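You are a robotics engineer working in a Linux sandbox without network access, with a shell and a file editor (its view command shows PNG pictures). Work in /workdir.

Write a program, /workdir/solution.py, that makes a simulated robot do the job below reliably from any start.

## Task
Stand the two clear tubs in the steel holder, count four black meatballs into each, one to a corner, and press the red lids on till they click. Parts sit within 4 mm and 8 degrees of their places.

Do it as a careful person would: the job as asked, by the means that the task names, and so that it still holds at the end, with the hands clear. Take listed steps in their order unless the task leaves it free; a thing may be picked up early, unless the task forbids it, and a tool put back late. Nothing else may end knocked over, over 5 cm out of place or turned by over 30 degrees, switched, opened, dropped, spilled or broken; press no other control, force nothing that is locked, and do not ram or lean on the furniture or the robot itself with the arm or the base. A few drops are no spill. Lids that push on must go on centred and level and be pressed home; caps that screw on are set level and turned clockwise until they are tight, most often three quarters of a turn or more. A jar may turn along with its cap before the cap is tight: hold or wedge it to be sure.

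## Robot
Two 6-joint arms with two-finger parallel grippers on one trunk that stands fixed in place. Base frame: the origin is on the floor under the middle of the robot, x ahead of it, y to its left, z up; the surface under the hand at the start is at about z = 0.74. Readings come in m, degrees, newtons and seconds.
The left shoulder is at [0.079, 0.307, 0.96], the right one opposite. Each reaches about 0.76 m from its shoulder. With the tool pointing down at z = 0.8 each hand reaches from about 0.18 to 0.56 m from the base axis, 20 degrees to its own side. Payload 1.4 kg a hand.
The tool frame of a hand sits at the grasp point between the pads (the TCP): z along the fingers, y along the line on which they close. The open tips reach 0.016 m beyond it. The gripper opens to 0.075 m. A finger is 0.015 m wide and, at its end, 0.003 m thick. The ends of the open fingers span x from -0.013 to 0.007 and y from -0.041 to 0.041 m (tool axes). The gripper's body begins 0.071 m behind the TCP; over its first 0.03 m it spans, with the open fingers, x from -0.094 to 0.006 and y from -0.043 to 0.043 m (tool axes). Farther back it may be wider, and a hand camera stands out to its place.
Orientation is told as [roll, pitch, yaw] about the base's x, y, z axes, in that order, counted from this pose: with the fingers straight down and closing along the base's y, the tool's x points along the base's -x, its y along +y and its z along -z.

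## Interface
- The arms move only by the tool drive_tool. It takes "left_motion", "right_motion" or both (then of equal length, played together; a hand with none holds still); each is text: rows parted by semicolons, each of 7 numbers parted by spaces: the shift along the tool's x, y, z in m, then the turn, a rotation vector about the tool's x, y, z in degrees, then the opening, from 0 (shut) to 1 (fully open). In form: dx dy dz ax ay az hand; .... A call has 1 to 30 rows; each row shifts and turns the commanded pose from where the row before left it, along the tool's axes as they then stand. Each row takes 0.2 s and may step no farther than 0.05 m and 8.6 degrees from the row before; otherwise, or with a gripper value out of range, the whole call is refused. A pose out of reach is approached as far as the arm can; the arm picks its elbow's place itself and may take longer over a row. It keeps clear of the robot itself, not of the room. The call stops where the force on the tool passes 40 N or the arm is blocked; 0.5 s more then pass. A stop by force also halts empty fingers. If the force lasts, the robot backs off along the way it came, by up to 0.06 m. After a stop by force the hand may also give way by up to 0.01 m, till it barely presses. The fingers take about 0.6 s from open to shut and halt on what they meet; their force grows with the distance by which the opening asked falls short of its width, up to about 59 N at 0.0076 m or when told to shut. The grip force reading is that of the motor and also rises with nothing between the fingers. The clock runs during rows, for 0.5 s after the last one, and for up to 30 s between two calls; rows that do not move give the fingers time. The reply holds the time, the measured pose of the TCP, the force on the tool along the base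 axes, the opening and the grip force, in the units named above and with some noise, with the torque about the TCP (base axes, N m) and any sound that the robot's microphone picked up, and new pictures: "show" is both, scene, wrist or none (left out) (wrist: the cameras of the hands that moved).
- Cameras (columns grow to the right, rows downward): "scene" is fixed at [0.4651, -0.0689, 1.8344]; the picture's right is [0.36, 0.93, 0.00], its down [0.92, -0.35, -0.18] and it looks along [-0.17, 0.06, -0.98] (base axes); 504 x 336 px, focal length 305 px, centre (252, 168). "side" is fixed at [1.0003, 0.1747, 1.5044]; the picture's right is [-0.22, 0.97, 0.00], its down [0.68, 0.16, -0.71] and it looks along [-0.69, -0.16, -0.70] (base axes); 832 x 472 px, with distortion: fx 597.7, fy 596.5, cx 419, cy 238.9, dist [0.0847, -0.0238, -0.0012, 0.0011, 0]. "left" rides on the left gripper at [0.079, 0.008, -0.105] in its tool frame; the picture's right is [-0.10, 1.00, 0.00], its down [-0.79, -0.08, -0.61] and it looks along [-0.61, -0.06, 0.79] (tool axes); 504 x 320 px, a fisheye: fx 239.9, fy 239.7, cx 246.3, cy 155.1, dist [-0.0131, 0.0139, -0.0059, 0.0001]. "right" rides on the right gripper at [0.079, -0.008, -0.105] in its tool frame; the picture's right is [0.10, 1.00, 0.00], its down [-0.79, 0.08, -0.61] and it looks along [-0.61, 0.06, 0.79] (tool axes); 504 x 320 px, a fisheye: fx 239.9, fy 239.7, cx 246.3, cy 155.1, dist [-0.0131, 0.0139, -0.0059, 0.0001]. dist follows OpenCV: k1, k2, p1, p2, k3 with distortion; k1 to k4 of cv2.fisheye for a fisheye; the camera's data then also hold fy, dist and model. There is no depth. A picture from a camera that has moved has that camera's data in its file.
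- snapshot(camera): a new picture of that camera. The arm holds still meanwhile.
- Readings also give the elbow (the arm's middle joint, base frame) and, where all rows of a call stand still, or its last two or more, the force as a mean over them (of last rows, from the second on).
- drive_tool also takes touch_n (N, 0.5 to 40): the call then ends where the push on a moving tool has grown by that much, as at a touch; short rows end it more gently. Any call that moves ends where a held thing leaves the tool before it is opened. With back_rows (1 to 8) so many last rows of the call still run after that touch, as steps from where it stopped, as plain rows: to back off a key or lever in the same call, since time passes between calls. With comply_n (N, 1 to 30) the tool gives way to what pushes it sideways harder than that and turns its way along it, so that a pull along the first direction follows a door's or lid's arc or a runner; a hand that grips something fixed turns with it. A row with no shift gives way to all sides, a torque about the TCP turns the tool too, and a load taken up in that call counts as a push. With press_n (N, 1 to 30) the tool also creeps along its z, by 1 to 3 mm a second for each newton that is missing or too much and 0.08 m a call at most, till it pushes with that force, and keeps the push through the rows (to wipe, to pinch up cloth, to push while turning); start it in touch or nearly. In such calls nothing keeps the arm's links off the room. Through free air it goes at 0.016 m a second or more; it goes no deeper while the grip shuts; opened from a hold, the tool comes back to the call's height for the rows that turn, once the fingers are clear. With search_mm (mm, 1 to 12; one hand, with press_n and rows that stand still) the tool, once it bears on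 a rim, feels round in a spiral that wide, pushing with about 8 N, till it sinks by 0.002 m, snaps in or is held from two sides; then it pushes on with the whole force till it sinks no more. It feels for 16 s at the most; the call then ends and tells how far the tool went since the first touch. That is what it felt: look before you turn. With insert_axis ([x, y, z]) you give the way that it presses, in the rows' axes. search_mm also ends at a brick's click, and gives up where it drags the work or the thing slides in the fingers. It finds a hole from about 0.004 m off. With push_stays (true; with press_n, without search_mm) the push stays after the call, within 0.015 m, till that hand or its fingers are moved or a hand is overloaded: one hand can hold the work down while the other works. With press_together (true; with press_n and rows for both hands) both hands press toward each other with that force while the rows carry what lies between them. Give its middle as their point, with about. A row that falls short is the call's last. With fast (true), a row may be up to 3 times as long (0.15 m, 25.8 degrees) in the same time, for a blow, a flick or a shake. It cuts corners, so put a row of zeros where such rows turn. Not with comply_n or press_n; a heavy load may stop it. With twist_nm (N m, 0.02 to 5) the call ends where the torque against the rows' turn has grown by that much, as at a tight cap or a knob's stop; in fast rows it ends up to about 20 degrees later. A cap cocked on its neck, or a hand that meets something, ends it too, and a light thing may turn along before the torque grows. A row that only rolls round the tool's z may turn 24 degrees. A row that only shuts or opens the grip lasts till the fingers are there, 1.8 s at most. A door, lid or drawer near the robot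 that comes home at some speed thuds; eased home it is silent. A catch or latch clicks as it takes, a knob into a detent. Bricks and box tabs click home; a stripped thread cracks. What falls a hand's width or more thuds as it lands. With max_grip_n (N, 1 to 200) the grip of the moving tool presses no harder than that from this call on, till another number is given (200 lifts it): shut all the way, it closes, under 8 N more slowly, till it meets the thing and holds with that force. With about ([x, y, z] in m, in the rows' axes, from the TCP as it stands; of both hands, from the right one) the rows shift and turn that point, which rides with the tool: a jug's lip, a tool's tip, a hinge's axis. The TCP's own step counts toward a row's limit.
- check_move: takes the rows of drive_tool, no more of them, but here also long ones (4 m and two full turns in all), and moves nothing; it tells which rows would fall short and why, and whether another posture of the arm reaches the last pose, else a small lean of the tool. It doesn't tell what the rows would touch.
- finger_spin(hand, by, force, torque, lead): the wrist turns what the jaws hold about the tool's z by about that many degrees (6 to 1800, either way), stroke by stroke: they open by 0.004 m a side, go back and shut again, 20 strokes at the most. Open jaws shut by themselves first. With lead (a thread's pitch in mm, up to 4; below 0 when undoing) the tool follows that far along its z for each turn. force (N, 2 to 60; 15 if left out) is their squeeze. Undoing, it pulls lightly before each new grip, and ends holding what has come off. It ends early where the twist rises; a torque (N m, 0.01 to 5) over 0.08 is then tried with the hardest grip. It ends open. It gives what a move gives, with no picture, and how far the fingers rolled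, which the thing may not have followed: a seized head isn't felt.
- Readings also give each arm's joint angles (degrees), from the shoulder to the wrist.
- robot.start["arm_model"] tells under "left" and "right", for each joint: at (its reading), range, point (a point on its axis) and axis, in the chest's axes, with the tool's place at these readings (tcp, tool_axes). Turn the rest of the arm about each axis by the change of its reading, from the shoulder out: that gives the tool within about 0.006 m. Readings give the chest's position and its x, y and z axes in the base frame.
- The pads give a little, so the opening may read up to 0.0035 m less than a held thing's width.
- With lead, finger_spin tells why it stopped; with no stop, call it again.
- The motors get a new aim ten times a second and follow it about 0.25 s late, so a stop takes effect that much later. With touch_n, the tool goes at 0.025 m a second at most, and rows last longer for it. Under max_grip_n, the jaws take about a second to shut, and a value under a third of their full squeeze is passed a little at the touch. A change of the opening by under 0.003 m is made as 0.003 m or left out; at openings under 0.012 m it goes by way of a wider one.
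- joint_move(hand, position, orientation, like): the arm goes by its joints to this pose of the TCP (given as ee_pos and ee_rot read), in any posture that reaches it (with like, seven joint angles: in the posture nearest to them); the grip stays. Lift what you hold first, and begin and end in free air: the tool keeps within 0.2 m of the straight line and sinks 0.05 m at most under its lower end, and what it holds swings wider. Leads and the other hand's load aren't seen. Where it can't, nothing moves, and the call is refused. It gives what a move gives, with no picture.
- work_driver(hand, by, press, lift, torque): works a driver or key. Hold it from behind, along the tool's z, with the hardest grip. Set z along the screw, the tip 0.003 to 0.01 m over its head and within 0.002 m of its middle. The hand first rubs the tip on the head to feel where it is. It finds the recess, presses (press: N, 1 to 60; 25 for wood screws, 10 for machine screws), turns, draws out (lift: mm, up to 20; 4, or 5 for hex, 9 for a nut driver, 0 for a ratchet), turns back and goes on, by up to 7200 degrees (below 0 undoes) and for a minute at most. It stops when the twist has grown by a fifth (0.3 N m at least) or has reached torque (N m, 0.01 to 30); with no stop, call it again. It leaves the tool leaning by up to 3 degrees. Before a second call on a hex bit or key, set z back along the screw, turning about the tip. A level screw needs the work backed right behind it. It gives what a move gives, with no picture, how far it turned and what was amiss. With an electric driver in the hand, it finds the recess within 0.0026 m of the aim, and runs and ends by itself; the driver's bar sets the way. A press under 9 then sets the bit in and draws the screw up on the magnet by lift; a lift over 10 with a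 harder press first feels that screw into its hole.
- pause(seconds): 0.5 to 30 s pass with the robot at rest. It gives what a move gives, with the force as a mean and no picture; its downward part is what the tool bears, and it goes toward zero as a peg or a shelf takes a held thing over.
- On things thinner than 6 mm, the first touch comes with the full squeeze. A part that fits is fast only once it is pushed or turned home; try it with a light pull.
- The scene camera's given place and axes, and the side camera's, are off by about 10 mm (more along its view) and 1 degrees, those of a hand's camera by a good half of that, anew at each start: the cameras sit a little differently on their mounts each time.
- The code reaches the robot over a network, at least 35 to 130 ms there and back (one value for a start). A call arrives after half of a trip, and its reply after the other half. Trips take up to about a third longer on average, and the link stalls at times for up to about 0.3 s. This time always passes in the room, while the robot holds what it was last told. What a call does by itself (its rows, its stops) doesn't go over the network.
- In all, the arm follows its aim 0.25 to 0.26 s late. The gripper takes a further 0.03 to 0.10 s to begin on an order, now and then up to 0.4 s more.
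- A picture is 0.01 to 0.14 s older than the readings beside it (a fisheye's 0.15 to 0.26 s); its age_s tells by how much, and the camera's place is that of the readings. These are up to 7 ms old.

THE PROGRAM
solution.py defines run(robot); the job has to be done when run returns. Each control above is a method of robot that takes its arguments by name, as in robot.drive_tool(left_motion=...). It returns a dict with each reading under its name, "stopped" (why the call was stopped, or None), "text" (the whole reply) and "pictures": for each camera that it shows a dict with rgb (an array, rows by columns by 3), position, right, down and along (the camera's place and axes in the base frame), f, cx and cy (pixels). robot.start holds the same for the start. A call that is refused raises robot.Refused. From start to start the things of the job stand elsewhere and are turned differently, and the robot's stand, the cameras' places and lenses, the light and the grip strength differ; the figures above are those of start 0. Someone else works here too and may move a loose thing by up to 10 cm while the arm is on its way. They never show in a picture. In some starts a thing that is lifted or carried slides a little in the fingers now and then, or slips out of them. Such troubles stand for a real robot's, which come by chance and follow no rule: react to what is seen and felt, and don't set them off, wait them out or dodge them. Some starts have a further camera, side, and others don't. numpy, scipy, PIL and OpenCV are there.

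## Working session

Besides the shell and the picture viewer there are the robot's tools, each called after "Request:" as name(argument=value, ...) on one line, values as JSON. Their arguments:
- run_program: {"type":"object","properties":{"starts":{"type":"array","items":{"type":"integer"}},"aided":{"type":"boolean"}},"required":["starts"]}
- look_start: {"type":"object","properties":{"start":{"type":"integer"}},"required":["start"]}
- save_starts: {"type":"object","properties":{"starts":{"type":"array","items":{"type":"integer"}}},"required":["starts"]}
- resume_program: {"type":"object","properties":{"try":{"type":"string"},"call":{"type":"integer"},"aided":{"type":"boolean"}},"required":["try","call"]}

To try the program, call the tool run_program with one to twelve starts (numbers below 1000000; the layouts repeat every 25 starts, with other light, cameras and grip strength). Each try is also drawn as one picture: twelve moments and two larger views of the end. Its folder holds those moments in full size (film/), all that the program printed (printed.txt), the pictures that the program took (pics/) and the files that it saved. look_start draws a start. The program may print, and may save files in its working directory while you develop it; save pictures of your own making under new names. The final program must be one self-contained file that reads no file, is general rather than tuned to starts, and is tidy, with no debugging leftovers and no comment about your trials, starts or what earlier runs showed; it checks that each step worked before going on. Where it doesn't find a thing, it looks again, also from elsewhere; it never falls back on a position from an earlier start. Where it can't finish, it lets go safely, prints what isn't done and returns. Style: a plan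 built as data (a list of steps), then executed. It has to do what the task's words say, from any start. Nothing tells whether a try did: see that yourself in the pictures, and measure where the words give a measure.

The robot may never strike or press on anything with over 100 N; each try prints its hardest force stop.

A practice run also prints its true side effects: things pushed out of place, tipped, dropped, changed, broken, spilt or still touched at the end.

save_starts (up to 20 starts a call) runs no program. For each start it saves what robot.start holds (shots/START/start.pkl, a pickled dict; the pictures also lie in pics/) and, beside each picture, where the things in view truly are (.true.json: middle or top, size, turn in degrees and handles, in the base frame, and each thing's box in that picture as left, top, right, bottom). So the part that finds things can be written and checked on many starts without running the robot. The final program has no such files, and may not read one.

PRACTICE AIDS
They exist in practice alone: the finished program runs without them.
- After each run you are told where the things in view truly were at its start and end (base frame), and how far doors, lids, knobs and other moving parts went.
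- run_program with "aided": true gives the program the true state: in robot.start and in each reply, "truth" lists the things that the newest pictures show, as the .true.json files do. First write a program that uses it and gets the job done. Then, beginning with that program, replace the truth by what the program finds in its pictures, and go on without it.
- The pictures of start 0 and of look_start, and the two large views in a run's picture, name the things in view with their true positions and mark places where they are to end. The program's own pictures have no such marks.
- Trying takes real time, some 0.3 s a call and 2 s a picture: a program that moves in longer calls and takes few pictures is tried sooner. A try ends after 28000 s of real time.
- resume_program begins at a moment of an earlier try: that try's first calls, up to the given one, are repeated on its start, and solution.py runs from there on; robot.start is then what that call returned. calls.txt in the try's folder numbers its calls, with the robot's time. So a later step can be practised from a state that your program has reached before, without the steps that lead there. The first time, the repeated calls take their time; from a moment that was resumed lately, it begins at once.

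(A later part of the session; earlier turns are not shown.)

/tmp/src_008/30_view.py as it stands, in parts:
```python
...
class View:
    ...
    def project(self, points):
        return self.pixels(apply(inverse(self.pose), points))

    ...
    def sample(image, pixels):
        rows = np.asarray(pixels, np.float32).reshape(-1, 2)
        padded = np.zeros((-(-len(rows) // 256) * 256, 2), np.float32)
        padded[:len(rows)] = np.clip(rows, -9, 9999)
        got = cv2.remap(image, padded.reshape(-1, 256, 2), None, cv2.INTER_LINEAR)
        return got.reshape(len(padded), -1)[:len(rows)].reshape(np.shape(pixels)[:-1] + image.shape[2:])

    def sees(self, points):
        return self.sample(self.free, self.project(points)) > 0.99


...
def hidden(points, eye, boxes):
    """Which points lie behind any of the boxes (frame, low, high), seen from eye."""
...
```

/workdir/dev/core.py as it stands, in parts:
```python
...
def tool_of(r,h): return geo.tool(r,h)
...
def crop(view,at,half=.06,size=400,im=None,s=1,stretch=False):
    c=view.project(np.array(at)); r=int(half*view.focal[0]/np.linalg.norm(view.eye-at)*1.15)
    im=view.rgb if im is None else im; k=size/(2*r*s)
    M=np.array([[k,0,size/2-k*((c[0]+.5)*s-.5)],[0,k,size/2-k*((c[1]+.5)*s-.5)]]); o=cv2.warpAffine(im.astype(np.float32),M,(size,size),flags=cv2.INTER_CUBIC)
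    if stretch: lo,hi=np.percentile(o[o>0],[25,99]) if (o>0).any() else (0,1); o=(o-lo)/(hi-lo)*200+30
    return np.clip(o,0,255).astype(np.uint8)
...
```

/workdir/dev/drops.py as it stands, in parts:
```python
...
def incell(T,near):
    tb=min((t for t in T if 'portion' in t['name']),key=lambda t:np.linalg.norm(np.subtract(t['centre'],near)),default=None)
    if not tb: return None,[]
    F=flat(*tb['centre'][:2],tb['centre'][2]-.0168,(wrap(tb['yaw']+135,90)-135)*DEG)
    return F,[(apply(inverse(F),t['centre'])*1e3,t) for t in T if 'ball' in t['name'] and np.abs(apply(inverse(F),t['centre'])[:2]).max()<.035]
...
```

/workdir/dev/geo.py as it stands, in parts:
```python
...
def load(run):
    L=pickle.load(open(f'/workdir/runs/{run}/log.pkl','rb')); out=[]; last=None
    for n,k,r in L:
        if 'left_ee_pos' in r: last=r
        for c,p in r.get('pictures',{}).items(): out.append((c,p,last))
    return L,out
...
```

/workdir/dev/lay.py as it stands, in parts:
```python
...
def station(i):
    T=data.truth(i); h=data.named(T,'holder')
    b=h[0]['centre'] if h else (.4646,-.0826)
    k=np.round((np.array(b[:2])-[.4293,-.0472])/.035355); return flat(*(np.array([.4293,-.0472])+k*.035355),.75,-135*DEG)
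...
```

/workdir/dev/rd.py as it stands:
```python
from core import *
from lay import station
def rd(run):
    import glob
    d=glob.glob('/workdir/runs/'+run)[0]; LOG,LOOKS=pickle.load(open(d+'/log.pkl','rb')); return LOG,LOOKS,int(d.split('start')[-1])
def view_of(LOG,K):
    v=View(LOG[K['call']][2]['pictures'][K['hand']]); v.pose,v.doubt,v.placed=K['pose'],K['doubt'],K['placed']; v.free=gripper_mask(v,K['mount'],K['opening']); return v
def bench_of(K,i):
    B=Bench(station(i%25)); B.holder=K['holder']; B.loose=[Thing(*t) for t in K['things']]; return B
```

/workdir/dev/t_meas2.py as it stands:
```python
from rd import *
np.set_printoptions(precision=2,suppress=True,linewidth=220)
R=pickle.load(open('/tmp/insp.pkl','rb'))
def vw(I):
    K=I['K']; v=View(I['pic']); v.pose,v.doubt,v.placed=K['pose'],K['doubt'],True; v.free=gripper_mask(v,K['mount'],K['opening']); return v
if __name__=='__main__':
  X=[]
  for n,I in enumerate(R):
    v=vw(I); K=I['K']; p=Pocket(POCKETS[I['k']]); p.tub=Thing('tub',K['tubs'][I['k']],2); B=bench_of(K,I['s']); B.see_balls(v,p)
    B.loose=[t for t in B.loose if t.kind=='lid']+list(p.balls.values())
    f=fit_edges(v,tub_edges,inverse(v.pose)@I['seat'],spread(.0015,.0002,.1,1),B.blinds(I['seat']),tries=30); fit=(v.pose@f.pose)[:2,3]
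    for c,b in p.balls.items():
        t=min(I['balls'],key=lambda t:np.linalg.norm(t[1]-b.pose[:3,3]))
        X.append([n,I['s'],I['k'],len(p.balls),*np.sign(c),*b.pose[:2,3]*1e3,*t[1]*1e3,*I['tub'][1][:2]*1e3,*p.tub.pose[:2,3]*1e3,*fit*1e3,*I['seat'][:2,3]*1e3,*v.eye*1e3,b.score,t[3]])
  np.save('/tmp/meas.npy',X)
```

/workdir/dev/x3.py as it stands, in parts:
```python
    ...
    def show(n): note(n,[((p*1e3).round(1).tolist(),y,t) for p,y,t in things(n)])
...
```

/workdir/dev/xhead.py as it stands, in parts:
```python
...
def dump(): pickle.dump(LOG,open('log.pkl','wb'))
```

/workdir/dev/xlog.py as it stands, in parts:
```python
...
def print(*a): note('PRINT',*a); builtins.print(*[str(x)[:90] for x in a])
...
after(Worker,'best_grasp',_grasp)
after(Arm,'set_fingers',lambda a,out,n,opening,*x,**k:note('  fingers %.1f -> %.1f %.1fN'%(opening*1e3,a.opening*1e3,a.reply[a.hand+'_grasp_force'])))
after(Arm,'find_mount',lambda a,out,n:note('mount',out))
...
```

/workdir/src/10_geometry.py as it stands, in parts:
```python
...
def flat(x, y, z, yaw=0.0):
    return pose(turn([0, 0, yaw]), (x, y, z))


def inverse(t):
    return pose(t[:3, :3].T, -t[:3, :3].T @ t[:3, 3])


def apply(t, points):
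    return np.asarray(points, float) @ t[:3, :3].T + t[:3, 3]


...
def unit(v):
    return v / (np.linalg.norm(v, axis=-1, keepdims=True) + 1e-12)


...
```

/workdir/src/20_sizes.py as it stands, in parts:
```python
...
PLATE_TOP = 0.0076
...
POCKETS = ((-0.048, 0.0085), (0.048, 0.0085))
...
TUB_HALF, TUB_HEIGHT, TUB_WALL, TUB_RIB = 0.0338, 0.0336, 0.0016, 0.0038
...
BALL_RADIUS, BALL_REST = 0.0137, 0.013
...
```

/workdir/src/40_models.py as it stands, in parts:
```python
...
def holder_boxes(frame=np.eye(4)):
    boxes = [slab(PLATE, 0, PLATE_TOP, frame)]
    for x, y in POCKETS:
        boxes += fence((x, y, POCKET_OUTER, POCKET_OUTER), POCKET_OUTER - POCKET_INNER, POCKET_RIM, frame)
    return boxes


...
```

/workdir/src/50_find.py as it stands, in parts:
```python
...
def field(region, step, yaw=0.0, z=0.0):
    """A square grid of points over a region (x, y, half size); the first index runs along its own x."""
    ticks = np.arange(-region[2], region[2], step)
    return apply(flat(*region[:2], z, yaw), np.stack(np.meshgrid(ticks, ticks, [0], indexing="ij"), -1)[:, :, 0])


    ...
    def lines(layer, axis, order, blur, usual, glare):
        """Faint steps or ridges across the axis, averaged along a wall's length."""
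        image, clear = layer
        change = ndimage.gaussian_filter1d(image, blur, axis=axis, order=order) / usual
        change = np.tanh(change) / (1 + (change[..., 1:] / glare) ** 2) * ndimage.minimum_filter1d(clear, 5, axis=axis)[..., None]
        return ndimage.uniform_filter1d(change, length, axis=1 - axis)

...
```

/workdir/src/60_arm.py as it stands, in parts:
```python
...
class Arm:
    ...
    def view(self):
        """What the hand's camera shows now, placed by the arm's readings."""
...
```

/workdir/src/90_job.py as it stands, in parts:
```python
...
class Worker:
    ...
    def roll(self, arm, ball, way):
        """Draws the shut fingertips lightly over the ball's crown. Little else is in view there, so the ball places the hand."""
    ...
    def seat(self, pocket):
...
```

```bash
cd /workdir/dev; cat > spreads2.py <<'EOF'
from drops import *
import glob
np.set_printoptions(precision=1,suppress=True,linewidth=220)
for d in sorted(sum((glob.glob('/workdir/runs/'+a) for a in sys.argv[1:]),[])):
    LOG,LOOKS,i=rd(d.split('/')[-1]); S=station(i%25)
    for c,(n,k,r) in enumerate(LOG):
        h='right' if 'right_motion' in k else 'left'
        if k.get('max_grip_n') in(15,200) and LOG[c-1][2].get(h+'_gripper_width',1)<.003 and .003<r[h+'_gripper_width']<.024:
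            R=S[:3,:3].T@tool_of(r,h)[:3,:3]; dg=np.sign(R[0,1]*R[1,1]); out=[]
            for j in (c-1,c+2,c+5):
                F,B=incell(LOG[j][2].get('truth') or [],r[h+'_ee_pos'])
                if F is None: out.append('-'); continue
                B=[b for b in B if np.sign(b[0][0]*b[0][1])==dg]; B.sort(key=lambda b:b[0][0]>0)
                out.append(' '.join('(%4.1f %4.1f|%.1f %3d)'%(*(np.abs(b[0][:2])-16),np.linalg.norm(np.abs(b[0][:2])-16),b[1]['tilt']) for b in B))
            print(i,'%3d'%c,'%4.1f'%(LOG[c+2][2][h+'_gripper_width']*1e3),'lean %2d'%np.degrees(np.arccos(-R[2,2])),' -> '.join(out[::2]))
EOF
python spreads2.py '016*' '017*' '019*' '021*'
```

```text
320  84  0.0 lean  2 ( 1.5 -5.1|5.3  44) ( 2.8  0.6|2.9  45) -> ( 1.7  1.7|2.4  45) ( 3.8  1.0|3.9  44)
320 113  0.0 lean 10 ( 0.3 -4.0|4.0   7) (-0.4  1.0|1.1   0) -> ( 2.1 -0.1|2.1   9) ( 1.4  2.0|2.4   0)
320 144  0.0 lean 11 (-0.4 -0.4|0.6   0) (-3.3 -3.3|4.6 111) -> ( 1.7  1.7|2.4   0) ( 1.0  2.4|2.6 111)
320 189  0.0 lean  1 (-1.2  0.3|1.2 162) (-4.0  0.3|4.0  58) -> ( 1.0  1.0|1.4 161) (-0.4 -1.9|1.9  58)
333 134  0.0 lean 10 ( 1.7 -4.0|4.3  34) (-1.2 -4.0|4.1   0) -> ( 1.7  1.7|2.4  37) ( 1.0  1.0|1.4   2)
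333 184  0.0 lean 26 (-1.2  0.3|1.2  27) (-3.3 -3.3|4.6  52) -> (-0.4  1.0|1.1  28) ( 0.3  1.7|1.7  64)
333 220  0.0 lean  0 (-1.4 -2.3|2.7   0) (-2.2  1.2|2.5   0) -> ( 1.7  1.7|2.4   0) ( 0.3  1.7|1.7   3)
333 283  0.0 lean  1 (-4.7 -0.4|4.7   0) (-2.6 -1.2|2.8 162) -> ( 1.7 -1.2|2.0   0) ( 1.7  1.7|2.4 149)
333 292  0.7 lean  0 (-1.9  1.0|2.1   0) ( 1.7 -2.6|3.1   0) -> (-1.2  1.7|2.0   0) ( 2.4  2.4|3.4   0)
333 300  0.0 lean  1 ( 1.7 -1.2|2.0   0) ( 1.7  1.7|2.4 150) -> ( 3.1  0.3|3.1   0) ( 1.7  1.7|2.4 151)
335  81  0.0 lean 12 ( 0.7 -0.1|0.7  25) (-2.9  0.5|2.9  44) -> ( 1.3  2.1|2.5  23) (-0.1  2.1|2.1  44)
335 113  0.0 lean 15 (-0.0  2.0|2.0  52) ( 1.5 -3.7|4.0  48) -> (-0.4  2.4|2.4  52) ( 2.4 -1.9|3.0  48)
335 121  0.0 lean 22 (-0.4  2.4|2.4  52) ( 2.4 -1.9|3.0  48) -> ( 1.0  2.4|2.6  52) ( 2.4 -0.4|2.4  48)
335 174  0.0 lean  3 ( 0.3  0.3|0.4   0) ( 1.0 -4.7|4.8  30) -> ( 1.8  0.2|1.8   0) ( 1.9 -1.2|2.2  33)
335 244  0.0 lean  9 (-2.1 -3.0|3.7   2) (-0.5  1.1|1.3  52) -> ( 1.3  0.7|1.4   0) ( 1.3  2.1|2.5  55)
307  93 11.0 lean  1 (-1.9 -4.7|5.0  26) (-5.4  0.3|5.4   3) -> ( 1.7  1.7|2.4  32) (-1.9  1.0|2.1   0)
307 126 11.0 lean  0 (-0.4 -3.3|3.3   2) (-3.3 -1.9|3.8   0) -> ( 1.0 -0.4|1.1   0) (-1.2  0.3|1.2   0)
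307 136 11.0 lean 11 ( 1.7  0.3|1.7  36) (-1.9  1.0|2.1   0) -> ( 1.7  0.3|1.7  36) (-1.9  1.0|2.1   0)
307 154 14.1 lean 11 ( 1.7  0.3|1.7  36) (-1.2  0.3|1.2   0) -> ( 1.0 -0.4|1.1  36) ( 1.7  0.3|1.7   0)
307 188 12.0 lean  0 ( 0.3 -1.2|1.2   0) (-3.3 -1.9|3.8   0) -> ( 1.7  1.7|2.4   0) ( 0.3  0.3|0.4   0)
307 235 14.1 lean  0 (-4.7 -0.4|4.7   0) (-5.4  0.3|5.4   2) -> (-0.4  2.4|2.4   0) (-1.2  3.1|3.3   0)
313 234 12.9 lean 24 ( 0.3  0.3|0.4   0) (-1.2 -5.4|5.5 154) -> ( 1.0 -0.4|1.1   0) ( 1.7 -4.0|4.3 154)
313 337 14.9 lean 14 (-2.6 -2.6|3.6   0) (-1.9 -1.9|2.6 162) -> (-0.0  0.5|0.5   0) ( 1.4  2.0|2.4 163)
313 350 11.9 lean 12 (-0.8  1.4|1.6   0) ( 1.9 -2.9|3.5 154) -> (-0.8  1.4|1.6   0) ( 1.9 -2.9|3.5 154)
313 362 12.9 lean 11 (-0.8  1.4|1.6   0) ( 1.9 -2.9|3.5 154) -> (-0.1  0.7|0.7   0) ( 1.2 -2.2|2.5 154)
321  98 11.2 lean 10 (-3.3 -0.4|3.3   0) (-4.7  1.0|4.8   2) -> (-1.2  0.3|1.2   0) ( 1.0  1.0|1.4   0)
321 137 13.6 lean 10 ( 1.7 -2.6|3.1   0) (-0.4 -0.4|0.6   0) -> ( 2.4 -0.4|2.4   0) ( 1.7  0.3|1.7   0)
321 174 12.8 lean  1 (-6.1  2.4|6.6  29) (-4.0 -2.6|4.7  44) -> ( 1.7  1.7|2.4   0) ( 1.0  1.0|1.4  45)
321 223 14.0 lean  1 (-4.7 -0.4|4.7   0) ( 1.7 -1.2|2.0 135) -> ( 0.3 -1.2|1.2   0) ( 2.4  1.0|2.6 131)
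436 152 12.9 lean 29 ( 2.4 -3.3|4.0  29) (-1.2 -1.2|1.6   0) -> (-4.0 -1.2|4.1  40) ( 0.3  1.7|1.7   0)
436 162 14.0 lean 28 ( 1.0 -1.9|2.1  81) (-1.9  1.0|2.1   0) -> ( 1.0  1.0|1.4  91) (-1.2  1.7|2.0   0)
436 175 17.1 lean 35 (-4.0  1.7|4.3  56) (-0.4  1.0|1.1   0) -> ( 1.7  1.7|2.4  50) ( 1.0  2.4|2.6   7)
436 185 14.0 lean 28 ( 1.7 -2.6|3.1  81) (-1.2 -1.2|1.6   0) -> ( 2.4  1.0|2.6  91) (-0.4 -0.4|0.6   0)
436 239 15.1 lean 13 ( 0.3  0.3|0.4   6) (-3.3 -0.4|3.3  46) -> ( 3.4  1.3|3.7  10) ( 0.6  1.4|1.5  45)
436 501 14.0 lean 12 (-4.3  0.5|4.3  46) (-3.5 -0.2|3.6 139) -> ( 1.7  1.7|2.4  49) ( 0.3  0.3|0.4 139)
438 194 12.0 lean 31 (-0.4 -1.9|1.9   0) (-2.6 -1.2|2.8   0) -> ( 0.3 -1.2|1.2   0) ( 2.4 -0.4|2.4   0)
438 203 12.0 lean 31 ( 0.3 -1.2|1.2   0) ( 2.4 -0.4|2.4   0) -> ( 0.3 -1.2|1.2   1) ( 3.8  1.0|3.9   0)
438 267 14.7 lean 22 (-4.0  1.7|4.3   0) ( 1.0 -1.9|2.1 154) -> ( 1.0  1.0|1.4   0) ( 1.7  1.7|2.4 154)
440 145 14.6 lean 18 ( 0.3 -2.6|2.6   0) (-4.0  1.7|4.3  46) -> ( 0.3  1.7|1.7   0) (-1.2  1.7|2.0  46)
514 101 13.0 lean 13 (-2.6 -2.6|3.6   0) (-0.4 -0.4|0.6   0) -> ( 1.3  0.7|1.4   0) ( 2.0 -0.0|2.0   0)
514 140 11.0 lean  2 (-3.3  1.0|3.4 139) ( 1.7  0.3|1.7   1) -> ( 0.3  3.1|3.1 139) ( 0.3 -1.2|1.2   0)
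517  89 14.0 lean 10 (-0.7 -3.0|3.1   0) ( 1.4  2.0|2.4  44) -> ( 1.0  1.0|1.4   0) ( 1.0  1.0|1.4  44)
517 219 13.0 lean 15 (-3.3 -0.4|3.3 144) (-2.6  0.3|2.6   0) -> (-1.2  0.3|1.2 144) ( 1.0  2.4|2.6   0)
519  99 16.9 lean  8 (-4.0  0.3|4.0   0) (-3.3  2.4|4.0  74) -> ( 1.0  1.0|1.4   0) (-0.4  3.8|3.8  74)
519 178 13.0 lean 16 ( 0.3 -1.2|1.2  52) (-5.4  1.7|5.6 166) -> ( 1.0  2.4|2.6  50) ( 0.3  1.7|1.7 162)
```

```bash
cd /workdir/dev; cat > t_meas4.py <<'EOF'
from t_meas2 import *
rng=np.random.default_rng(1); ims=[]
idx=[n for n,I in enumerate(R) if len(I['balls']) in(2,4)]
for n in rng.choice(idx,12,replace=False):
    I=R[n]; v=vw(I); c=I['tub'][1].copy(); c[2]=.02
    ims.append(crop(v,c,.05,380,stretch=False))
im=np.vstack([np.hstack(ims[i:i+4]) for i in(0,4,8)]); cv2.imwrite('/tmp/show.png',im[...,::-1])
EOF
python t_meas4.py
```

```text
(no output)
```

View /tmp/show.png

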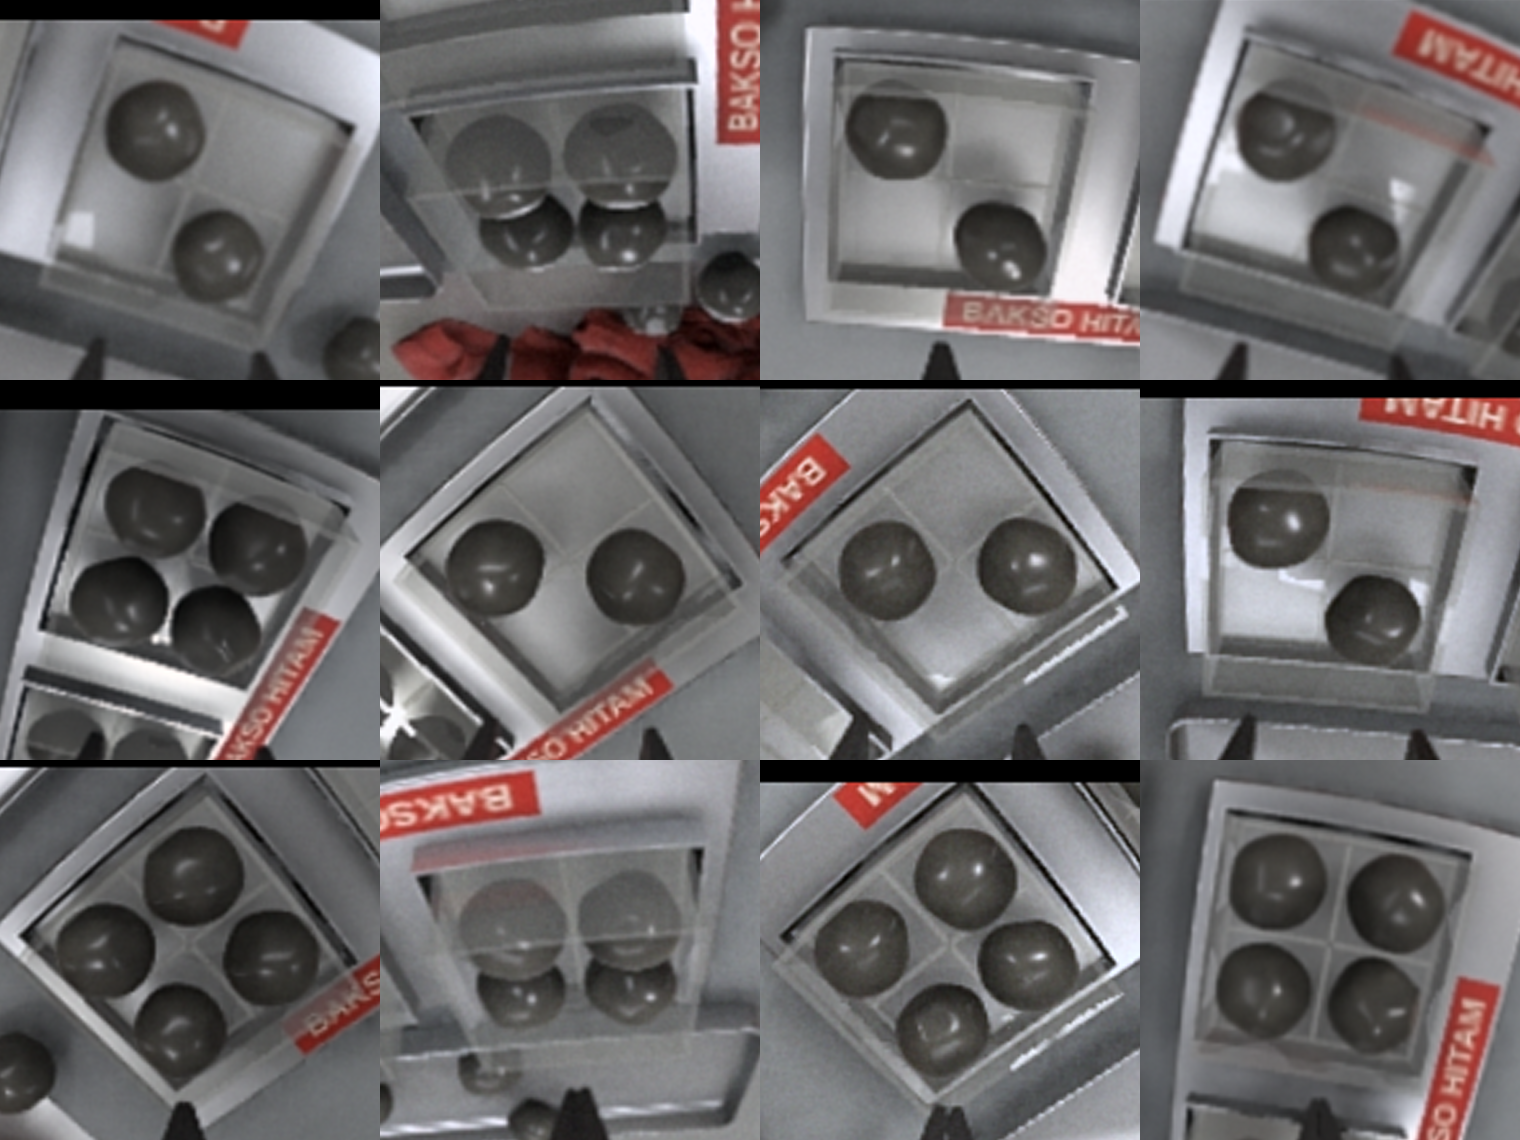

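```bash
cd /workdir/dev; cat > t_rib.py <<'EOF'
from t_meas2 import *
import matplotlib
X=np.load('/tmp/meas.npy')
P=[]
offs=np.arange(-.005,.00501,.00025)
for n,I in enumerate(R):
    v=vw(I); Y=X[X[:,0]==n]; balls=np.c_[Y[:,6:8]/1e3,np.full(len(Y),.0222)]; seat=I['seat']
    for ax in(0,1):
      rec=[]
      for z in (TUB_WALL,(TUB_WALL+TUB_RIB)/2,TUB_RIB):
        al=np.arange(-.030,.0301,.001); al=al[np.abs(al)>.002]
        p=np.zeros((len(al),len(offs),3)); p[...,ax]=offs; p[...,1-ax]=al[:,None]; p[...,2]=z; p=apply(seat,p)
        uv=v.project(p); ok=v.sample(v.free,uv)>.99
        ray=unit(p-v.eye)
        for b in balls: ok&=np.linalg.norm(np.cross(b-v.eye,ray),axis=-1)>BALL_RADIUS+.0008
        ok&=~hidden(p,v.eye,holder_boxes(I['K']['holder']))
        rec.append((v.sample(np.log(v.light+16),uv),v.sample(v.tint,uv),ok))
      rel=(Y[:,6+ax]-(Y[:,8+ax]-Y[:,11+ax])).mean()-seat[ax,3]*1e3 if len(Y) else np.nan
      P.append(dict(n=n,ax=ax,rec=rec,true=(I['tub'][1][ax]-seat[ax,3])*1e3,rel=rel,slant=(v.eye-seat[:3,3])[ax]/(v.eye-seat[:3,3])[2],nb=len(Y)))
pickle.dump(P,open('/tmp/rib.pkl','wb'))
EOF
sed -i '/import matplotlib/d' t_rib.py; OMP_NUM_THREADS=1 python t_rib.py; cat > t_rib2.py <<'EOF'
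import pickle,numpy as np
from scipy import ndimage as nd
np.set_printoptions(precision=2,suppress=True,linewidth=220)
P=pickle.load(open('/tmp/rib.pkl','rb')); offs=np.arange(-.005,.00501,.00025)*1e3
def resp(I,zi,wl,wt,s1,s2,cap):
    L,T,ok=I['rec'][zi]; out=0
    good=nd.minimum_filter1d(ok,9,axis=1,mode='nearest')
    for im,w,u in((L,wl,.01),(T,wt,.004)):
        r=nd.gaussian_filter1d(im,s1,axis=1,mode='nearest')-nd.gaussian_filter1d(im,s2,axis=1,mode='nearest')
        out=out+w*np.tanh(r/u/cap)
    return (out*good).sum(0)/np.maximum(good.sum(0),8)
for zi in(0,1,2):
  for wl,wt in((1,0),(0,1),(1,1),(1,.5)):
    for s1,s2,cap in((1,4,1),(1,4,3),(2,5,1)):
        E=[]
        for I in P:
            r=resp(I,zi,wl,wt,s1,s2,cap); w=np.exp((r-r.max())/.05)*np.exp(-(offs/2)**4); E.append([w@offs/w.sum(),I['true'],I['rel'],I['slant'],r.max(),I['nb']])
        E=np.array(E); E=E[np.isfinite(E[:,2])]; e=E[:,0]-E[:,2]; A=np.c_[E[:,0],E[:,3],np.ones(len(E))]; co=np.linalg.lstsq(A,E[:,2],rcond=None)[0]
        print(zi,wl,wt,s1,s2,cap,'vs true %.2f vs rel %.2f rob %.2f'%((E[:,0]-E[:,1]).std(),e.std(),1.48*np.median(abs(e))),'reg',co,'%.2f'%(E[:,2]-A@co).std(),'none %.2f'%E[:,2].std())
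EOF
python t_rib2.py
```

```text
0 1 0 1 4 1 vs true 1.35 vs rel 1.38 rob 1.41 reg [0.23 0.29 0.01] 0.90 none 0.94
0 1 0 1 4 3 vs true 1.29 vs rel 1.32 rob 1.31 reg [0.25 0.31 0.01] 0.89 none 0.94
0 1 0 2 5 1 vs true 1.37 vs rel 1.41 rob 1.36 reg [0.2  0.25 0.01] 0.90 none 0.94
0 0 1 1 4 1 vs true 1.09 vs rel 1.11 rob 1.12 reg [0.42 0.51 0.03] 0.85 none 0.94
0 0 1 1 4 3 vs true 0.97 vs rel 0.99 rob 1.04 reg [0.55 0.55 0.04] 0.84 none 0.94
0 0 1 2 5 1 vs true 1.08 vs rel 1.09 rob 1.08 reg [0.47 0.62 0.03] 0.83 none 0.94
0 1 1 1 4 1 vs true 1.31 vs rel 1.35 rob 1.31 reg [0.34 0.63 0.04] 0.85 none 0.94
0 1 1 1 4 3 vs true 1.24 vs rel 1.29 rob 1.20 reg [0.33 0.55 0.02] 0.87 none 0.94
0 1 1 2 5 1 vs true 1.33 vs rel 1.36 rob 1.29 reg [0.33 0.63 0.04] 0.85 none 0.94
0 1 0.5 1 4 1 vs true 1.30 vs rel 1.34 rob 1.30 reg [0.3  0.47 0.02] 0.87 none 0.94
0 1 0.5 1 4 3 vs true 1.25 vs rel 1.29 rob 1.24 reg [0.3  0.43 0.02] 0.88 none 0.94
0 1 0.5 2 5 1 vs true 1.34 vs rel 1.38 rob 1.26 reg [0.26 0.42 0.02] 0.88 none 0.94
1 1 0 1 4 1 vs true 1.36 vs rel 1.36 rob 1.27 reg [0.23 0.26 0.02] 0.89 none 0.94
1 1 0 1 4 3 vs true 1.29 vs rel 1.29 rob 1.20 reg [0.27 0.32 0.01] 0.89 none 0.94
1 1 0 2 5 1 vs true 1.41 vs rel 1.41 rob 1.32 reg [0.2  0.22 0.02] 0.90 none 0.94
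1 0 1 1 4 1 vs true 0.94 vs rel 0.97 rob 0.91 reg [0.52 0.42 0.02] 0.82 none 0.94
1 0 1 1 4 3 vs true 0.84 vs rel 0.86 rob 0.84 reg [0.71 0.47 0.04] 0.80 none 0.94
1 0 1 2 5 1 vs true 0.92 vs rel 0.94 rob 0.85 reg [0.58 0.51 0.03] 0.79 none 0.94
1 1 1 1 4 1 vs true 1.23 vs rel 1.23 rob 1.15 reg [0.38 0.59 0.04] 0.83 none 0.94
1 1 1 1 4 3 vs true 1.19 vs rel 1.19 rob 1.02 reg [0.39 0.58 0.03] 0.84 none 0.94
1 1 1 2 5 1 vs true 1.22 vs rel 1.23 rob 1.15 reg [0.39 0.61 0.04] 0.83 none 0.94
1 1 0.5 1 4 1 vs true 1.26 vs rel 1.26 rob 1.15 reg [0.34 0.47 0.02] 0.86 none 0.94
1 1 0.5 1 4 3 vs true 1.23 vs rel 1.23 rob 1.08 reg [0.33 0.45 0.02] 0.87 none 0.94
1 1 0.5 2 5 1 vs true 1.28 vs rel 1.27 rob 1.13 reg [0.32 0.43 0.03] 0.87 none 0.94
2 1 0 1 4 1 vs true 1.34 vs rel 1.32 rob 1.10 reg [0.25 0.3  0.01] 0.89 none 0.94
2 1 0 1 4 3 vs true 1.24 vs rel 1.22 rob 1.06 reg [0.31 0.4  0.01] 0.88 none 0.94
2 1 0 2 5 1 vs true 1.38 vs rel 1.37 rob 1.11 reg [0.21 0.27 0.01] 0.91 none 0.94
2 0 1 1 4 1 vs true 0.84 vs rel 0.85 rob 0.77 reg [0.6  0.1  0.02] 0.78 none 0.94
2 0 1 1 4 3 vs true 0.77 vs rel 0.77 rob 0.72 reg [0.81 0.11 0.03] 0.76 none 0.94
2 0 1 2 5 1 vs true 0.82 vs rel 0.81 rob 0.71 reg [0.65 0.14 0.03] 0.75 none 0.94
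2 1 1 1 4 1 vs true 1.13 vs rel 1.13 rob 0.96 reg [0.45 0.65 0.03] 0.81 none 0.94
2 1 1 1 4 3 vs true 1.09 vs rel 1.09 rob 0.91 reg [0.5  0.72 0.02] 0.81 none 0.94
2 1 1 2 5 1 vs true 1.11 vs rel 1.12 rob 0.95 reg [0.46 0.67 0.03] 0.81 none 0.94
2 1 0.5 1 4 1 vs true 1.20 vs rel 1.18 rob 0.98 reg [0.39 0.56 0.01] 0.84 none 0.94
2 1 0.5 1 4 3 vs true 1.16 vs rel 1.15 rob 0.98 reg [0.42 0.58 0.01] 0.84 none 0.94
2 1 0.5 2 5 1 vs true 1.21 vs rel 1.21 rob 1.01 reg [0.37 0.53 0.01] 0.85 none 0.94
```

```bash
cd /workdir/dev; cat > t_rib3.py <<'EOF'
from t_meas2 import *
rng=np.random.default_rng(2); ims=[]
idx=[n for n,I in enumerate(R) if len(I['balls']) in(1,2,4)]
for n in rng.choice(idx,10,replace=False):
    I=R[n]; v=vw(I); c=I['tub'][1]
    p=field((c[0],c[1],.042),.00028,z=PLATE_TOP+TUB_RIB); uv=v.project(p).astype(np.float32)
    row=[]
    for ch,g in((np.log(v.light+16),700),(v.tint,1500)):
        im=cv2.remap(ch.astype(np.float32),uv,None,cv2.INTER_CUBIC); im=im-cv2.medianBlur(np.clip((im-im.min())/(np.ptp(im))*255,0,255).astype(np.uint8),31)/255*np.ptp(im)-im.min()
        im=np.clip(128+im*g,0,255).astype(np.uint8); im=cv2.cvtColor(im,cv2.COLOR_GRAY2BGR); m=len(im)//2
        for a in(0,len(im)-8): im[a:a+8,m]=(0,0,255); im[m,a:a+8]=(0,0,255)
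        im[m,m]=(0,0,255)
        cv2.putText(im,'%.1f %.1f'%tuple((v.eye-c)[:2]/(v.eye-c)[2]),(2,12),0,.4,(0,255,255)); row.append(im[:300,:300])
    ims.append(np.vstack(row))
im=np.vstack([np.hstack(ims[i:i+5]) for i in(0,5)]); cv2.imwrite('/tmp/show.png',im)
EOF
python t_rib3.py
```

```text
(no output)
```

View /tmp/show.png

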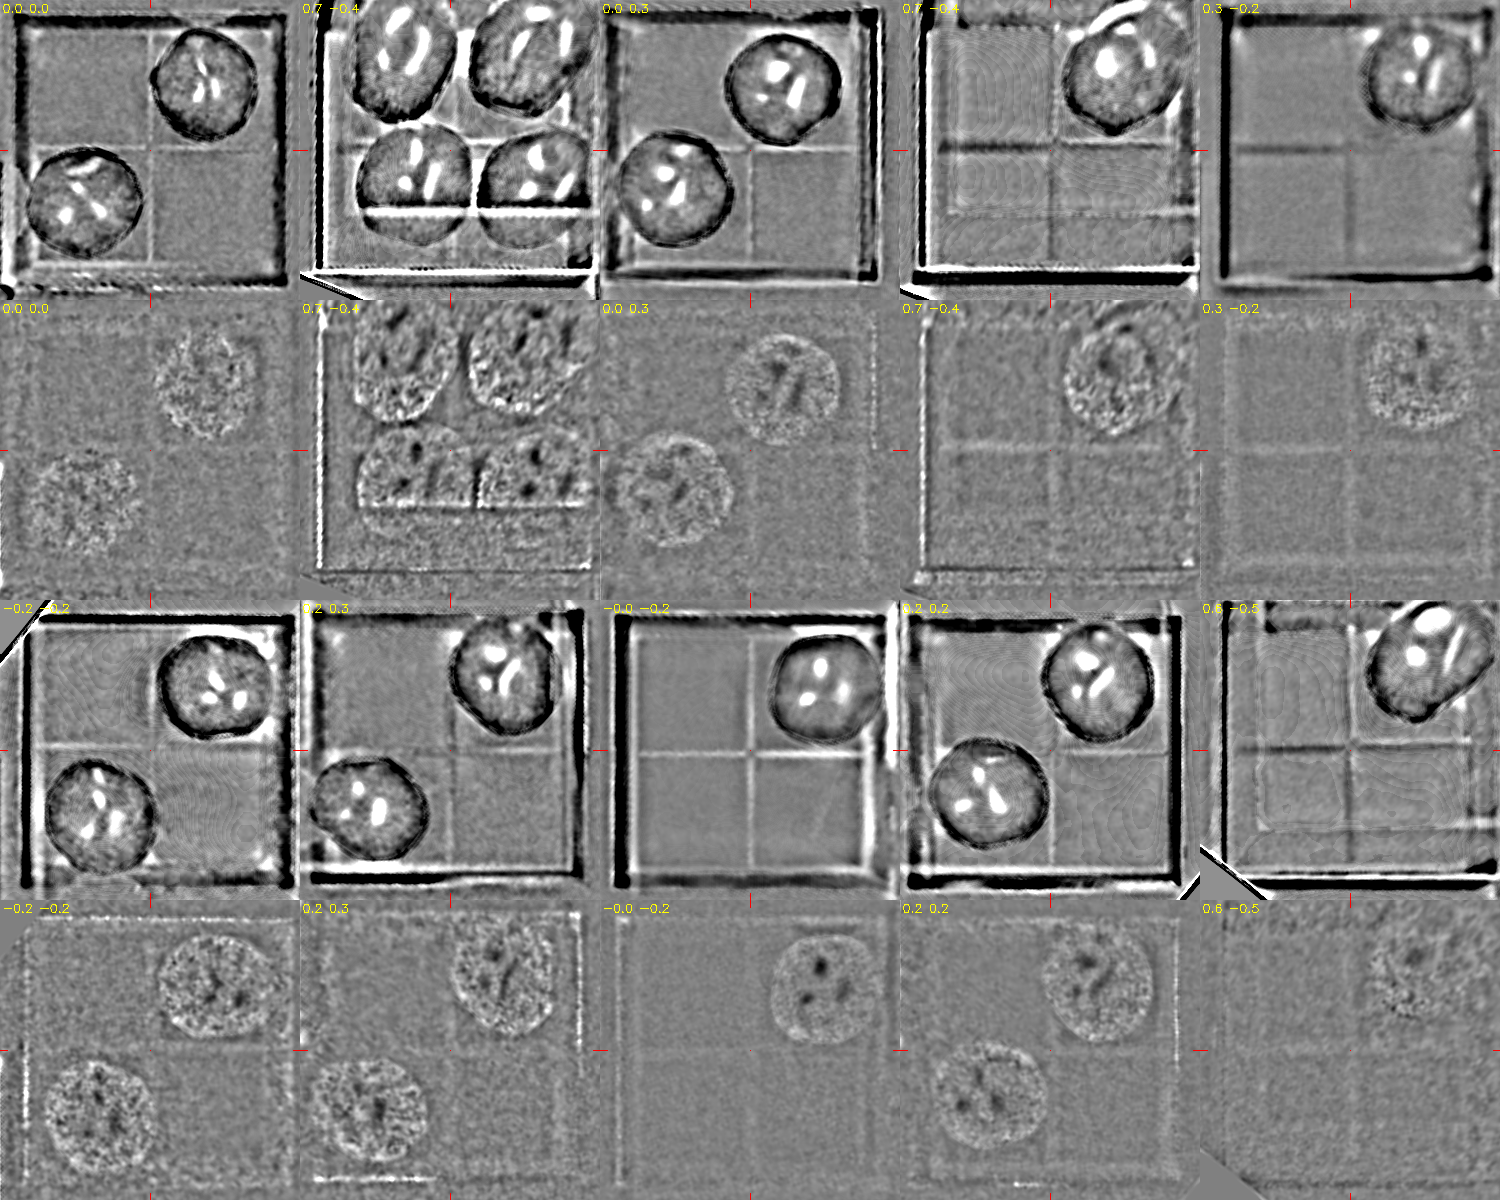

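```bash
cd /workdir/dev; cat > t_rib2.py <<'EOF'
import pickle,numpy as np
from scipy import ndimage as nd
np.set_printoptions(precision=2,suppress=True,linewidth=220)
P=pickle.load(open('/tmp/rib.pkl','rb')); offs=np.arange(-.005,.00501,.00025)*1e3
def resp(I,zi,d,win,u,s1):
    L,T,ok=I['rec'][zi]
    im=nd.gaussian_filter1d(L,s1,axis=1,mode='nearest')
    good=(ok&np.roll(ok,d,1)&np.roll(ok,-d,1)).astype(float)
    a,b=(nd.uniform_filter1d((im-np.roll(im,k,1))*good,win,axis=0) for k in(d,-d))
    r=np.minimum(np.abs(a),np.abs(b))*(a*b>0)
    r=np.tanh(r/u)*good; r[:,:d]=0; r[:,-d:]=0
    return r.sum(0)/np.maximum(good.sum(0),8)
for zi in(0,1,2):
  for d in(5,7):
    for win,u,s1 in((5,.03,1),(9,.03,1),(9,.1,1),(9,.1,2)):
        E=[]
        for I in P:
            r=resp(I,zi,d,win,u,s1); w=(r+1e-4)**4*np.exp(-(offs/2.4)**4); E.append([w@offs/w.sum(),I['true'],I['rel'],I['slant'],r.max(),I['nb']])
        E=np.array(E); E=E[np.isfinite(E[:,2])]; e=E[:,0]-E[:,2]; A=np.c_[E[:,0],E[:,3],np.ones(len(E))]; co=np.linalg.lstsq(A,E[:,2],rcond=None)[0]
        print(zi,d,win,u,s1,'vs true %.2f vs rel %.2f rob %.2f'%((E[:,0]-E[:,1]).std(),e.std(),1.48*np.median(abs(e))),'reg',co,'%.2f'%(E[:,2]-A@co).std(),'none %.2f'%E[:,2].std(),'by nb',np.array([e[E[:,5]==k].std() for k in(1,2,3,4)]),'slant',np.array([e[(abs(E[:,3])>a)&(abs(E[:,3])<b)].std() for a,b in((0,.3),(.3,.6),(.6,9))]))
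EOF
python t_rib2.py
```

```text
0 5 5 0.03 1 vs true 1.14 vs rel 1.14 rob 1.12 reg [0.56 1.06 0.02] 0.76 none 0.94 by nb [1.09 1.07 1.05 1.25] slant [0.78 1.42 1.9 ]
0 5 9 0.03 1 vs true 1.17 vs rel 1.17 rob 1.18 reg [0.54 1.05 0.02] 0.77 none 0.94 by nb [1.11 1.07 1.08 1.3 ] slant [0.8  1.45 1.93]
0 5 9 0.1 1 vs true 1.21 vs rel 1.21 rob 1.22 reg [0.52 1.05 0.02] 0.78 none 0.94 by nb [1.13 1.11 1.14 1.36] slant [0.84 1.51 1.99]
0 5 9 0.1 2 vs true 1.24 vs rel 1.24 rob 1.21 reg [0.49 1.01 0.01] 0.79 none 0.94 by nb [1.13 1.12 1.26 1.37] slant [0.88 1.5  2.04]
0 7 5 0.03 1 vs true 1.13 vs rel 1.12 rob 1.05 reg [0.56 1.   0.02] 0.77 none 0.94 by nb [1.07 1.05 1.06 1.23] slant [0.77 1.38 1.9 ]
0 7 9 0.03 1 vs true 1.15 vs rel 1.15 rob 1.12 reg [0.54 0.99 0.02] 0.78 none 0.94 by nb [1.09 1.05 1.09 1.26] slant [0.79 1.4  1.92]
0 7 9 0.1 1 vs true 1.19 vs rel 1.19 rob 1.15 reg [0.52 1.01 0.02] 0.78 none 0.94 by nb [1.11 1.09 1.13 1.32] slant [0.82 1.45 1.99]
0 7 9 0.1 2 vs true 1.21 vs rel 1.20 rob 1.14 reg [0.5  0.97 0.01] 0.79 none 0.94 by nb [1.12 1.08 1.22 1.32] slant [0.86 1.43 1.98]
1 5 5 0.03 1 vs true 0.97 vs rel 0.96 rob 0.89 reg [0.62 0.82 0.01] 0.73 none 0.94 by nb [0.89 0.91 0.83 1.1 ] slant [0.69 1.12 1.69]
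1 5 9 0.03 1 vs true 0.99 vs rel 0.97 rob 0.92 reg [0.63 0.89 0.02] 0.72 none 0.94 by nb [0.89 0.91 0.87 1.11] slant [0.7  1.17 1.62]
1 5 9 0.1 1 vs true 1.03 vs rel 1.02 rob 0.94 reg [0.6  0.9  0.01] 0.73 none 0.94 by nb [0.9  0.96 0.92 1.17] slant [0.73 1.22 1.69]
1 5 9 0.1 2 vs true 1.06 vs rel 1.04 rob 0.99 reg [0.57 0.85 0.01] 0.75 none 0.94 by nb [0.89 0.94 1.04 1.19] slant [0.78 1.21 1.69]
1 7 5 0.03 1 vs true 0.97 vs rel 0.95 rob 0.84 reg [0.63 0.78 0.02] 0.74 none 0.94 by nb [0.89 0.88 0.85 1.08] slant [0.69 1.08 1.69]
1 7 9 0.03 1 vs true 0.99 vs rel 0.96 rob 0.90 reg [0.62 0.82 0.02] 0.74 none 0.94 by nb [0.89 0.87 0.89 1.1 ] slant [0.71 1.12 1.65]
1 7 9 0.1 1 vs true 1.02 vs rel 1.00 rob 0.89 reg [0.6  0.84 0.02] 0.74 none 0.94 by nb [0.89 0.9  0.94 1.15] slant [0.72 1.16 1.7 ]
1 7 9 0.1 2 vs true 1.04 vs rel 1.02 rob 0.91 reg [0.57 0.8  0.01] 0.75 none 0.94 by nb [0.9  0.9  1.02 1.16] slant [0.77 1.15 1.7 ]
2 5 5 0.03 1 vs true 0.86 vs rel 0.83 rob 0.72 reg [ 0.69  0.62 -0.  ] 0.69 none 0.94 by nb [0.75 0.8  0.79 0.9 ] slant [0.62 0.87 1.55]
2 5 9 0.03 1 vs true 0.89 vs rel 0.86 rob 0.73 reg [ 0.65  0.58 -0.01] 0.71 none 0.94 by nb [0.76 0.8  0.83 0.96] slant [0.64 0.91 1.59]
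2 5 9 0.1 1 vs true 0.92 vs rel 0.89 rob 0.73 reg [ 0.62  0.61 -0.01] 0.73 none 0.94 by nb [0.76 0.86 0.87 0.99] slant [0.66 0.95 1.68]
2 5 9 0.1 2 vs true 0.94 vs rel 0.93 rob 0.76 reg [ 0.58  0.57 -0.02] 0.75 none 0.94 by nb [0.76 0.85 1.02 1.01] slant [0.73 0.95 1.68]
2 7 5 0.03 1 vs true 0.84 vs rel 0.81 rob 0.70 reg [ 0.72  0.59 -0.01] 0.70 none 0.94 by nb [0.77 0.75 0.83 0.85] slant [0.62 0.85 1.46]
2 7 9 0.03 1 vs true 0.87 vs rel 0.84 rob 0.73 reg [ 0.67  0.54 -0.01] 0.72 none 0.94 by nb [0.77 0.76 0.87 0.91] slant [0.65 0.88 1.51]
2 7 9 0.1 1 vs true 0.89 vs rel 0.87 rob 0.72 reg [ 0.64  0.57 -0.01] 0.73 none 0.94 by nb [0.77 0.8  0.91 0.94] slant [0.66 0.91 1.6 ]
2 7 9 0.1 2 vs true 0.90 vs rel 0.88 rob 0.72 reg [ 0.62  0.54 -0.02] 0.73 none 0.94 by nb [0.78 0.8  0.95 0.94] slant [0.7  0.9  1.56]
```

```bash
cd /workdir/dev; cat > t_rib4.py <<'EOF'
from t_meas2 import *
X=np.load('/tmp/meas.npy')
def rib_shift(view, seat, balls, z, wide=7, prior=.0024, power=4, win=5,u=.03,margin=.0008):
    """How far a tub stands off its seat, told by the cross of ribs on its floor, which show as light or dark lines."""
    offsets, shift = np.linspace(-0.005, 0.005, 41), np.zeros(3)
    strips = np.stack(np.meshgrid(offsets, np.linspace(-0.03, 0.03, 61), [z]), -1)[:, :, 0]
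    q=[]
    for axis, order in enumerate(([0, 1, 2], [1, 0, 2])):
        spots = apply(seat, strips[..., order])
        clear = view.sees(spots) & ~hidden(spots, view.eye, holder_boxes(seat@inverse(flat(*POCKETS[I['k']],PLATE_TOP))))
        for ball in balls:
            clear &= np.linalg.norm(np.cross(ball - view.eye, unit(spots - view.eye)), axis=-1) > BALL_RADIUS + margin
        light = ndimage.gaussian_filter1d(np.log(view.sample(view.light, view.project(spots)) + 16), 1, axis=1)
        clear = ndimage.minimum_filter1d(clear, 2 * wide + 1, axis=1, mode="constant")
        left, right = (ndimage.uniform_filter1d((light - np.roll(light, k, 1)) * clear, win, axis=0) for k in (wide, -wide))
        ridge = (np.tanh(np.minimum(np.abs(left), np.abs(right)) * (left * right > 0) / u) * clear).sum(0) / np.maximum(clear.sum(0), 8)
        shares = (ridge + 0.02) ** power * np.exp(-(offsets / prior) ** 4)
        shift[axis] = shares @ offsets / shares.sum(); q.append(ridge.max())
    return shift,q
V=[vw(I) for I in R]
rs=lambda e:1.48*np.median(np.abs(e-np.median(e,0)),0)
def test(**k):
    global I
    E=[]
    for n,I in enumerate(R):
        Y=X[X[:,0]==n]; balls=np.c_[Y[:,6:8]/1e3,np.full(len(Y),.0222)]; sh,q=rib_shift(V[n],I['seat'],balls,**k); tub=apply(I['seat'],sh)[:2]*1e3
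        e=V[n].eye-I['seat'][:3,3]
        for y in Y: E.append([*(y[6:8]-tub-(y[8:10]-y[11:13])),*(y[6:8]-y[17:19]-(y[8:10]-y[11:13])),*sh[:2]*1e3,*(e[:2]/e[2]),*q,*(tub-y[11:13])])
    E=np.array(E); sl=np.linalg.norm(E[:,6:8],axis=1)
    A=np.c_[E[:,4:6].ravel(),E[:,6:8].ravel()]; co=np.linalg.lstsq(A,E[:,2:4].ravel(),rcond=None)[0]
    print(k,'std',E[:,:2].std(0),'rob',rs(E[:,:2]),'mean',E[:,:2].mean(0),'reg',co,'by slant',np.array([E[(sl>a)&(sl<b),:2].std() for a,b in((0,.3),(.3,.6),(.6,1),(1,9))]),'tub',E[:,10:].std(0))
    return E
if __name__=='__main__':
  for z in(.0038,.0046,.0054,.0062): E=test(z=z)
  sl=np.linalg.norm(E[:,6:8],axis=1); print(np.histogram(sl,[0,.3,.6,1,9])[0])
  for k in(dict(wide=5),dict(wide=6),dict(power=2),dict(power=6),dict(prior=.002),dict(prior=.003),dict(win=3),dict(u=.015),dict(margin=0),dict(margin=.0015)): test(z=.005,**k)
EOF
OMP_NUM_THREADS=1 python t_rib4.py
```

```text
{'z': 0.0038} std [0.92 0.96] rob [0.84 0.84] mean [ 0.13 -0.12] reg [0.69 0.46] by slant [0.68 0.91 1.13 1.39] tub [0.9  0.72]
{'z': 0.0046} std [0.89 0.9 ] rob [0.79 0.79] mean [ 0.04 -0.05] reg [0.7  0.19] by slant [0.65 0.86 1.   1.32] tub [0.88 0.7 ]
{'z': 0.0054} std [0.89 0.88] rob [0.76 0.79] mean [-0.08  0.01] reg [ 0.69 -0.09] by slant [0.65 0.85 0.92 1.36] tub [0.89 0.7 ]
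{'z': 0.0062} std [0.9  0.88] rob [0.84 0.87] mean [-0.2   0.03] reg [ 0.68 -0.29] by slant [0.67 0.87 0.93 1.31] tub [0.92 0.73]
[201 243  69  75]
{'z': 0.005, 'wide': 5} std [0.88 0.89] rob [0.77 0.78] mean [-0.02 -0.02] reg [0.69 0.07] by slant [0.63 0.83 0.98 1.39] tub [0.88 0.68]
{'z': 0.005, 'wide': 6} std [0.88 0.89] rob [0.77 0.78] mean [-0.02 -0.02] reg [0.7  0.05] by slant [0.63 0.84 0.96 1.36] tub [0.88 0.69]
{'z': 0.005, 'power': 2} std [0.85 0.82] rob [0.76 0.79] mean [-0.02 -0.02] reg [0.88 0.02] by slant [0.65 0.8  0.89 1.2 ] tub [0.82 0.63]
{'z': 0.005, 'power': 6} std [0.91 0.96] rob [0.79 0.81] mean [-0.02 -0.01] reg [0.62 0.05] by slant [0.66 0.91 1.   1.42] tub [0.92 0.77]
{'z': 0.005, 'prior': 0.002} std [0.85 0.86] rob [0.79 0.76] mean [-0.    0.02] reg [0.77 0.  ] by slant [0.63 0.82 0.91 1.29] tub [0.84 0.67]
{'z': 0.005, 'prior': 0.003} std [0.91 0.93] rob [0.81 0.8 ] mean [-0.04 -0.04] reg [0.64 0.08] by slant [0.66 0.89 0.98 1.41] tub [0.92 0.75]
{'z': 0.005, 'win': 3} std [0.84 0.88] rob [0.79 0.78] mean [-0.  0.] reg [0.74 0.08] by slant [0.64 0.82 0.93 1.28] tub [0.85 0.68]
{'z': 0.005, 'u': 0.015} std [0.86 0.91] rob [0.77 0.8 ] mean [-0.03 -0.  ] reg [ 0.7  -0.04] by slant [0.66 0.85 0.94 1.34] tub [0.86 0.74]
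{'z': 0.005, 'margin': 0} std [0.93 0.94] rob [0.8  0.82] mean [-0.04 -0.03] reg [ 0.63 -0.04] by slant [0.64 0.86 1.05 1.51] tub [0.9  0.74]
{'z': 0.005, 'margin': 0.0015} std [0.83 0.87] rob [0.76 0.77] mean [-0.03 -0.03] reg [0.75 0.15] by slant [0.64 0.81 0.94 1.25] tub [0.87 0.69]
```

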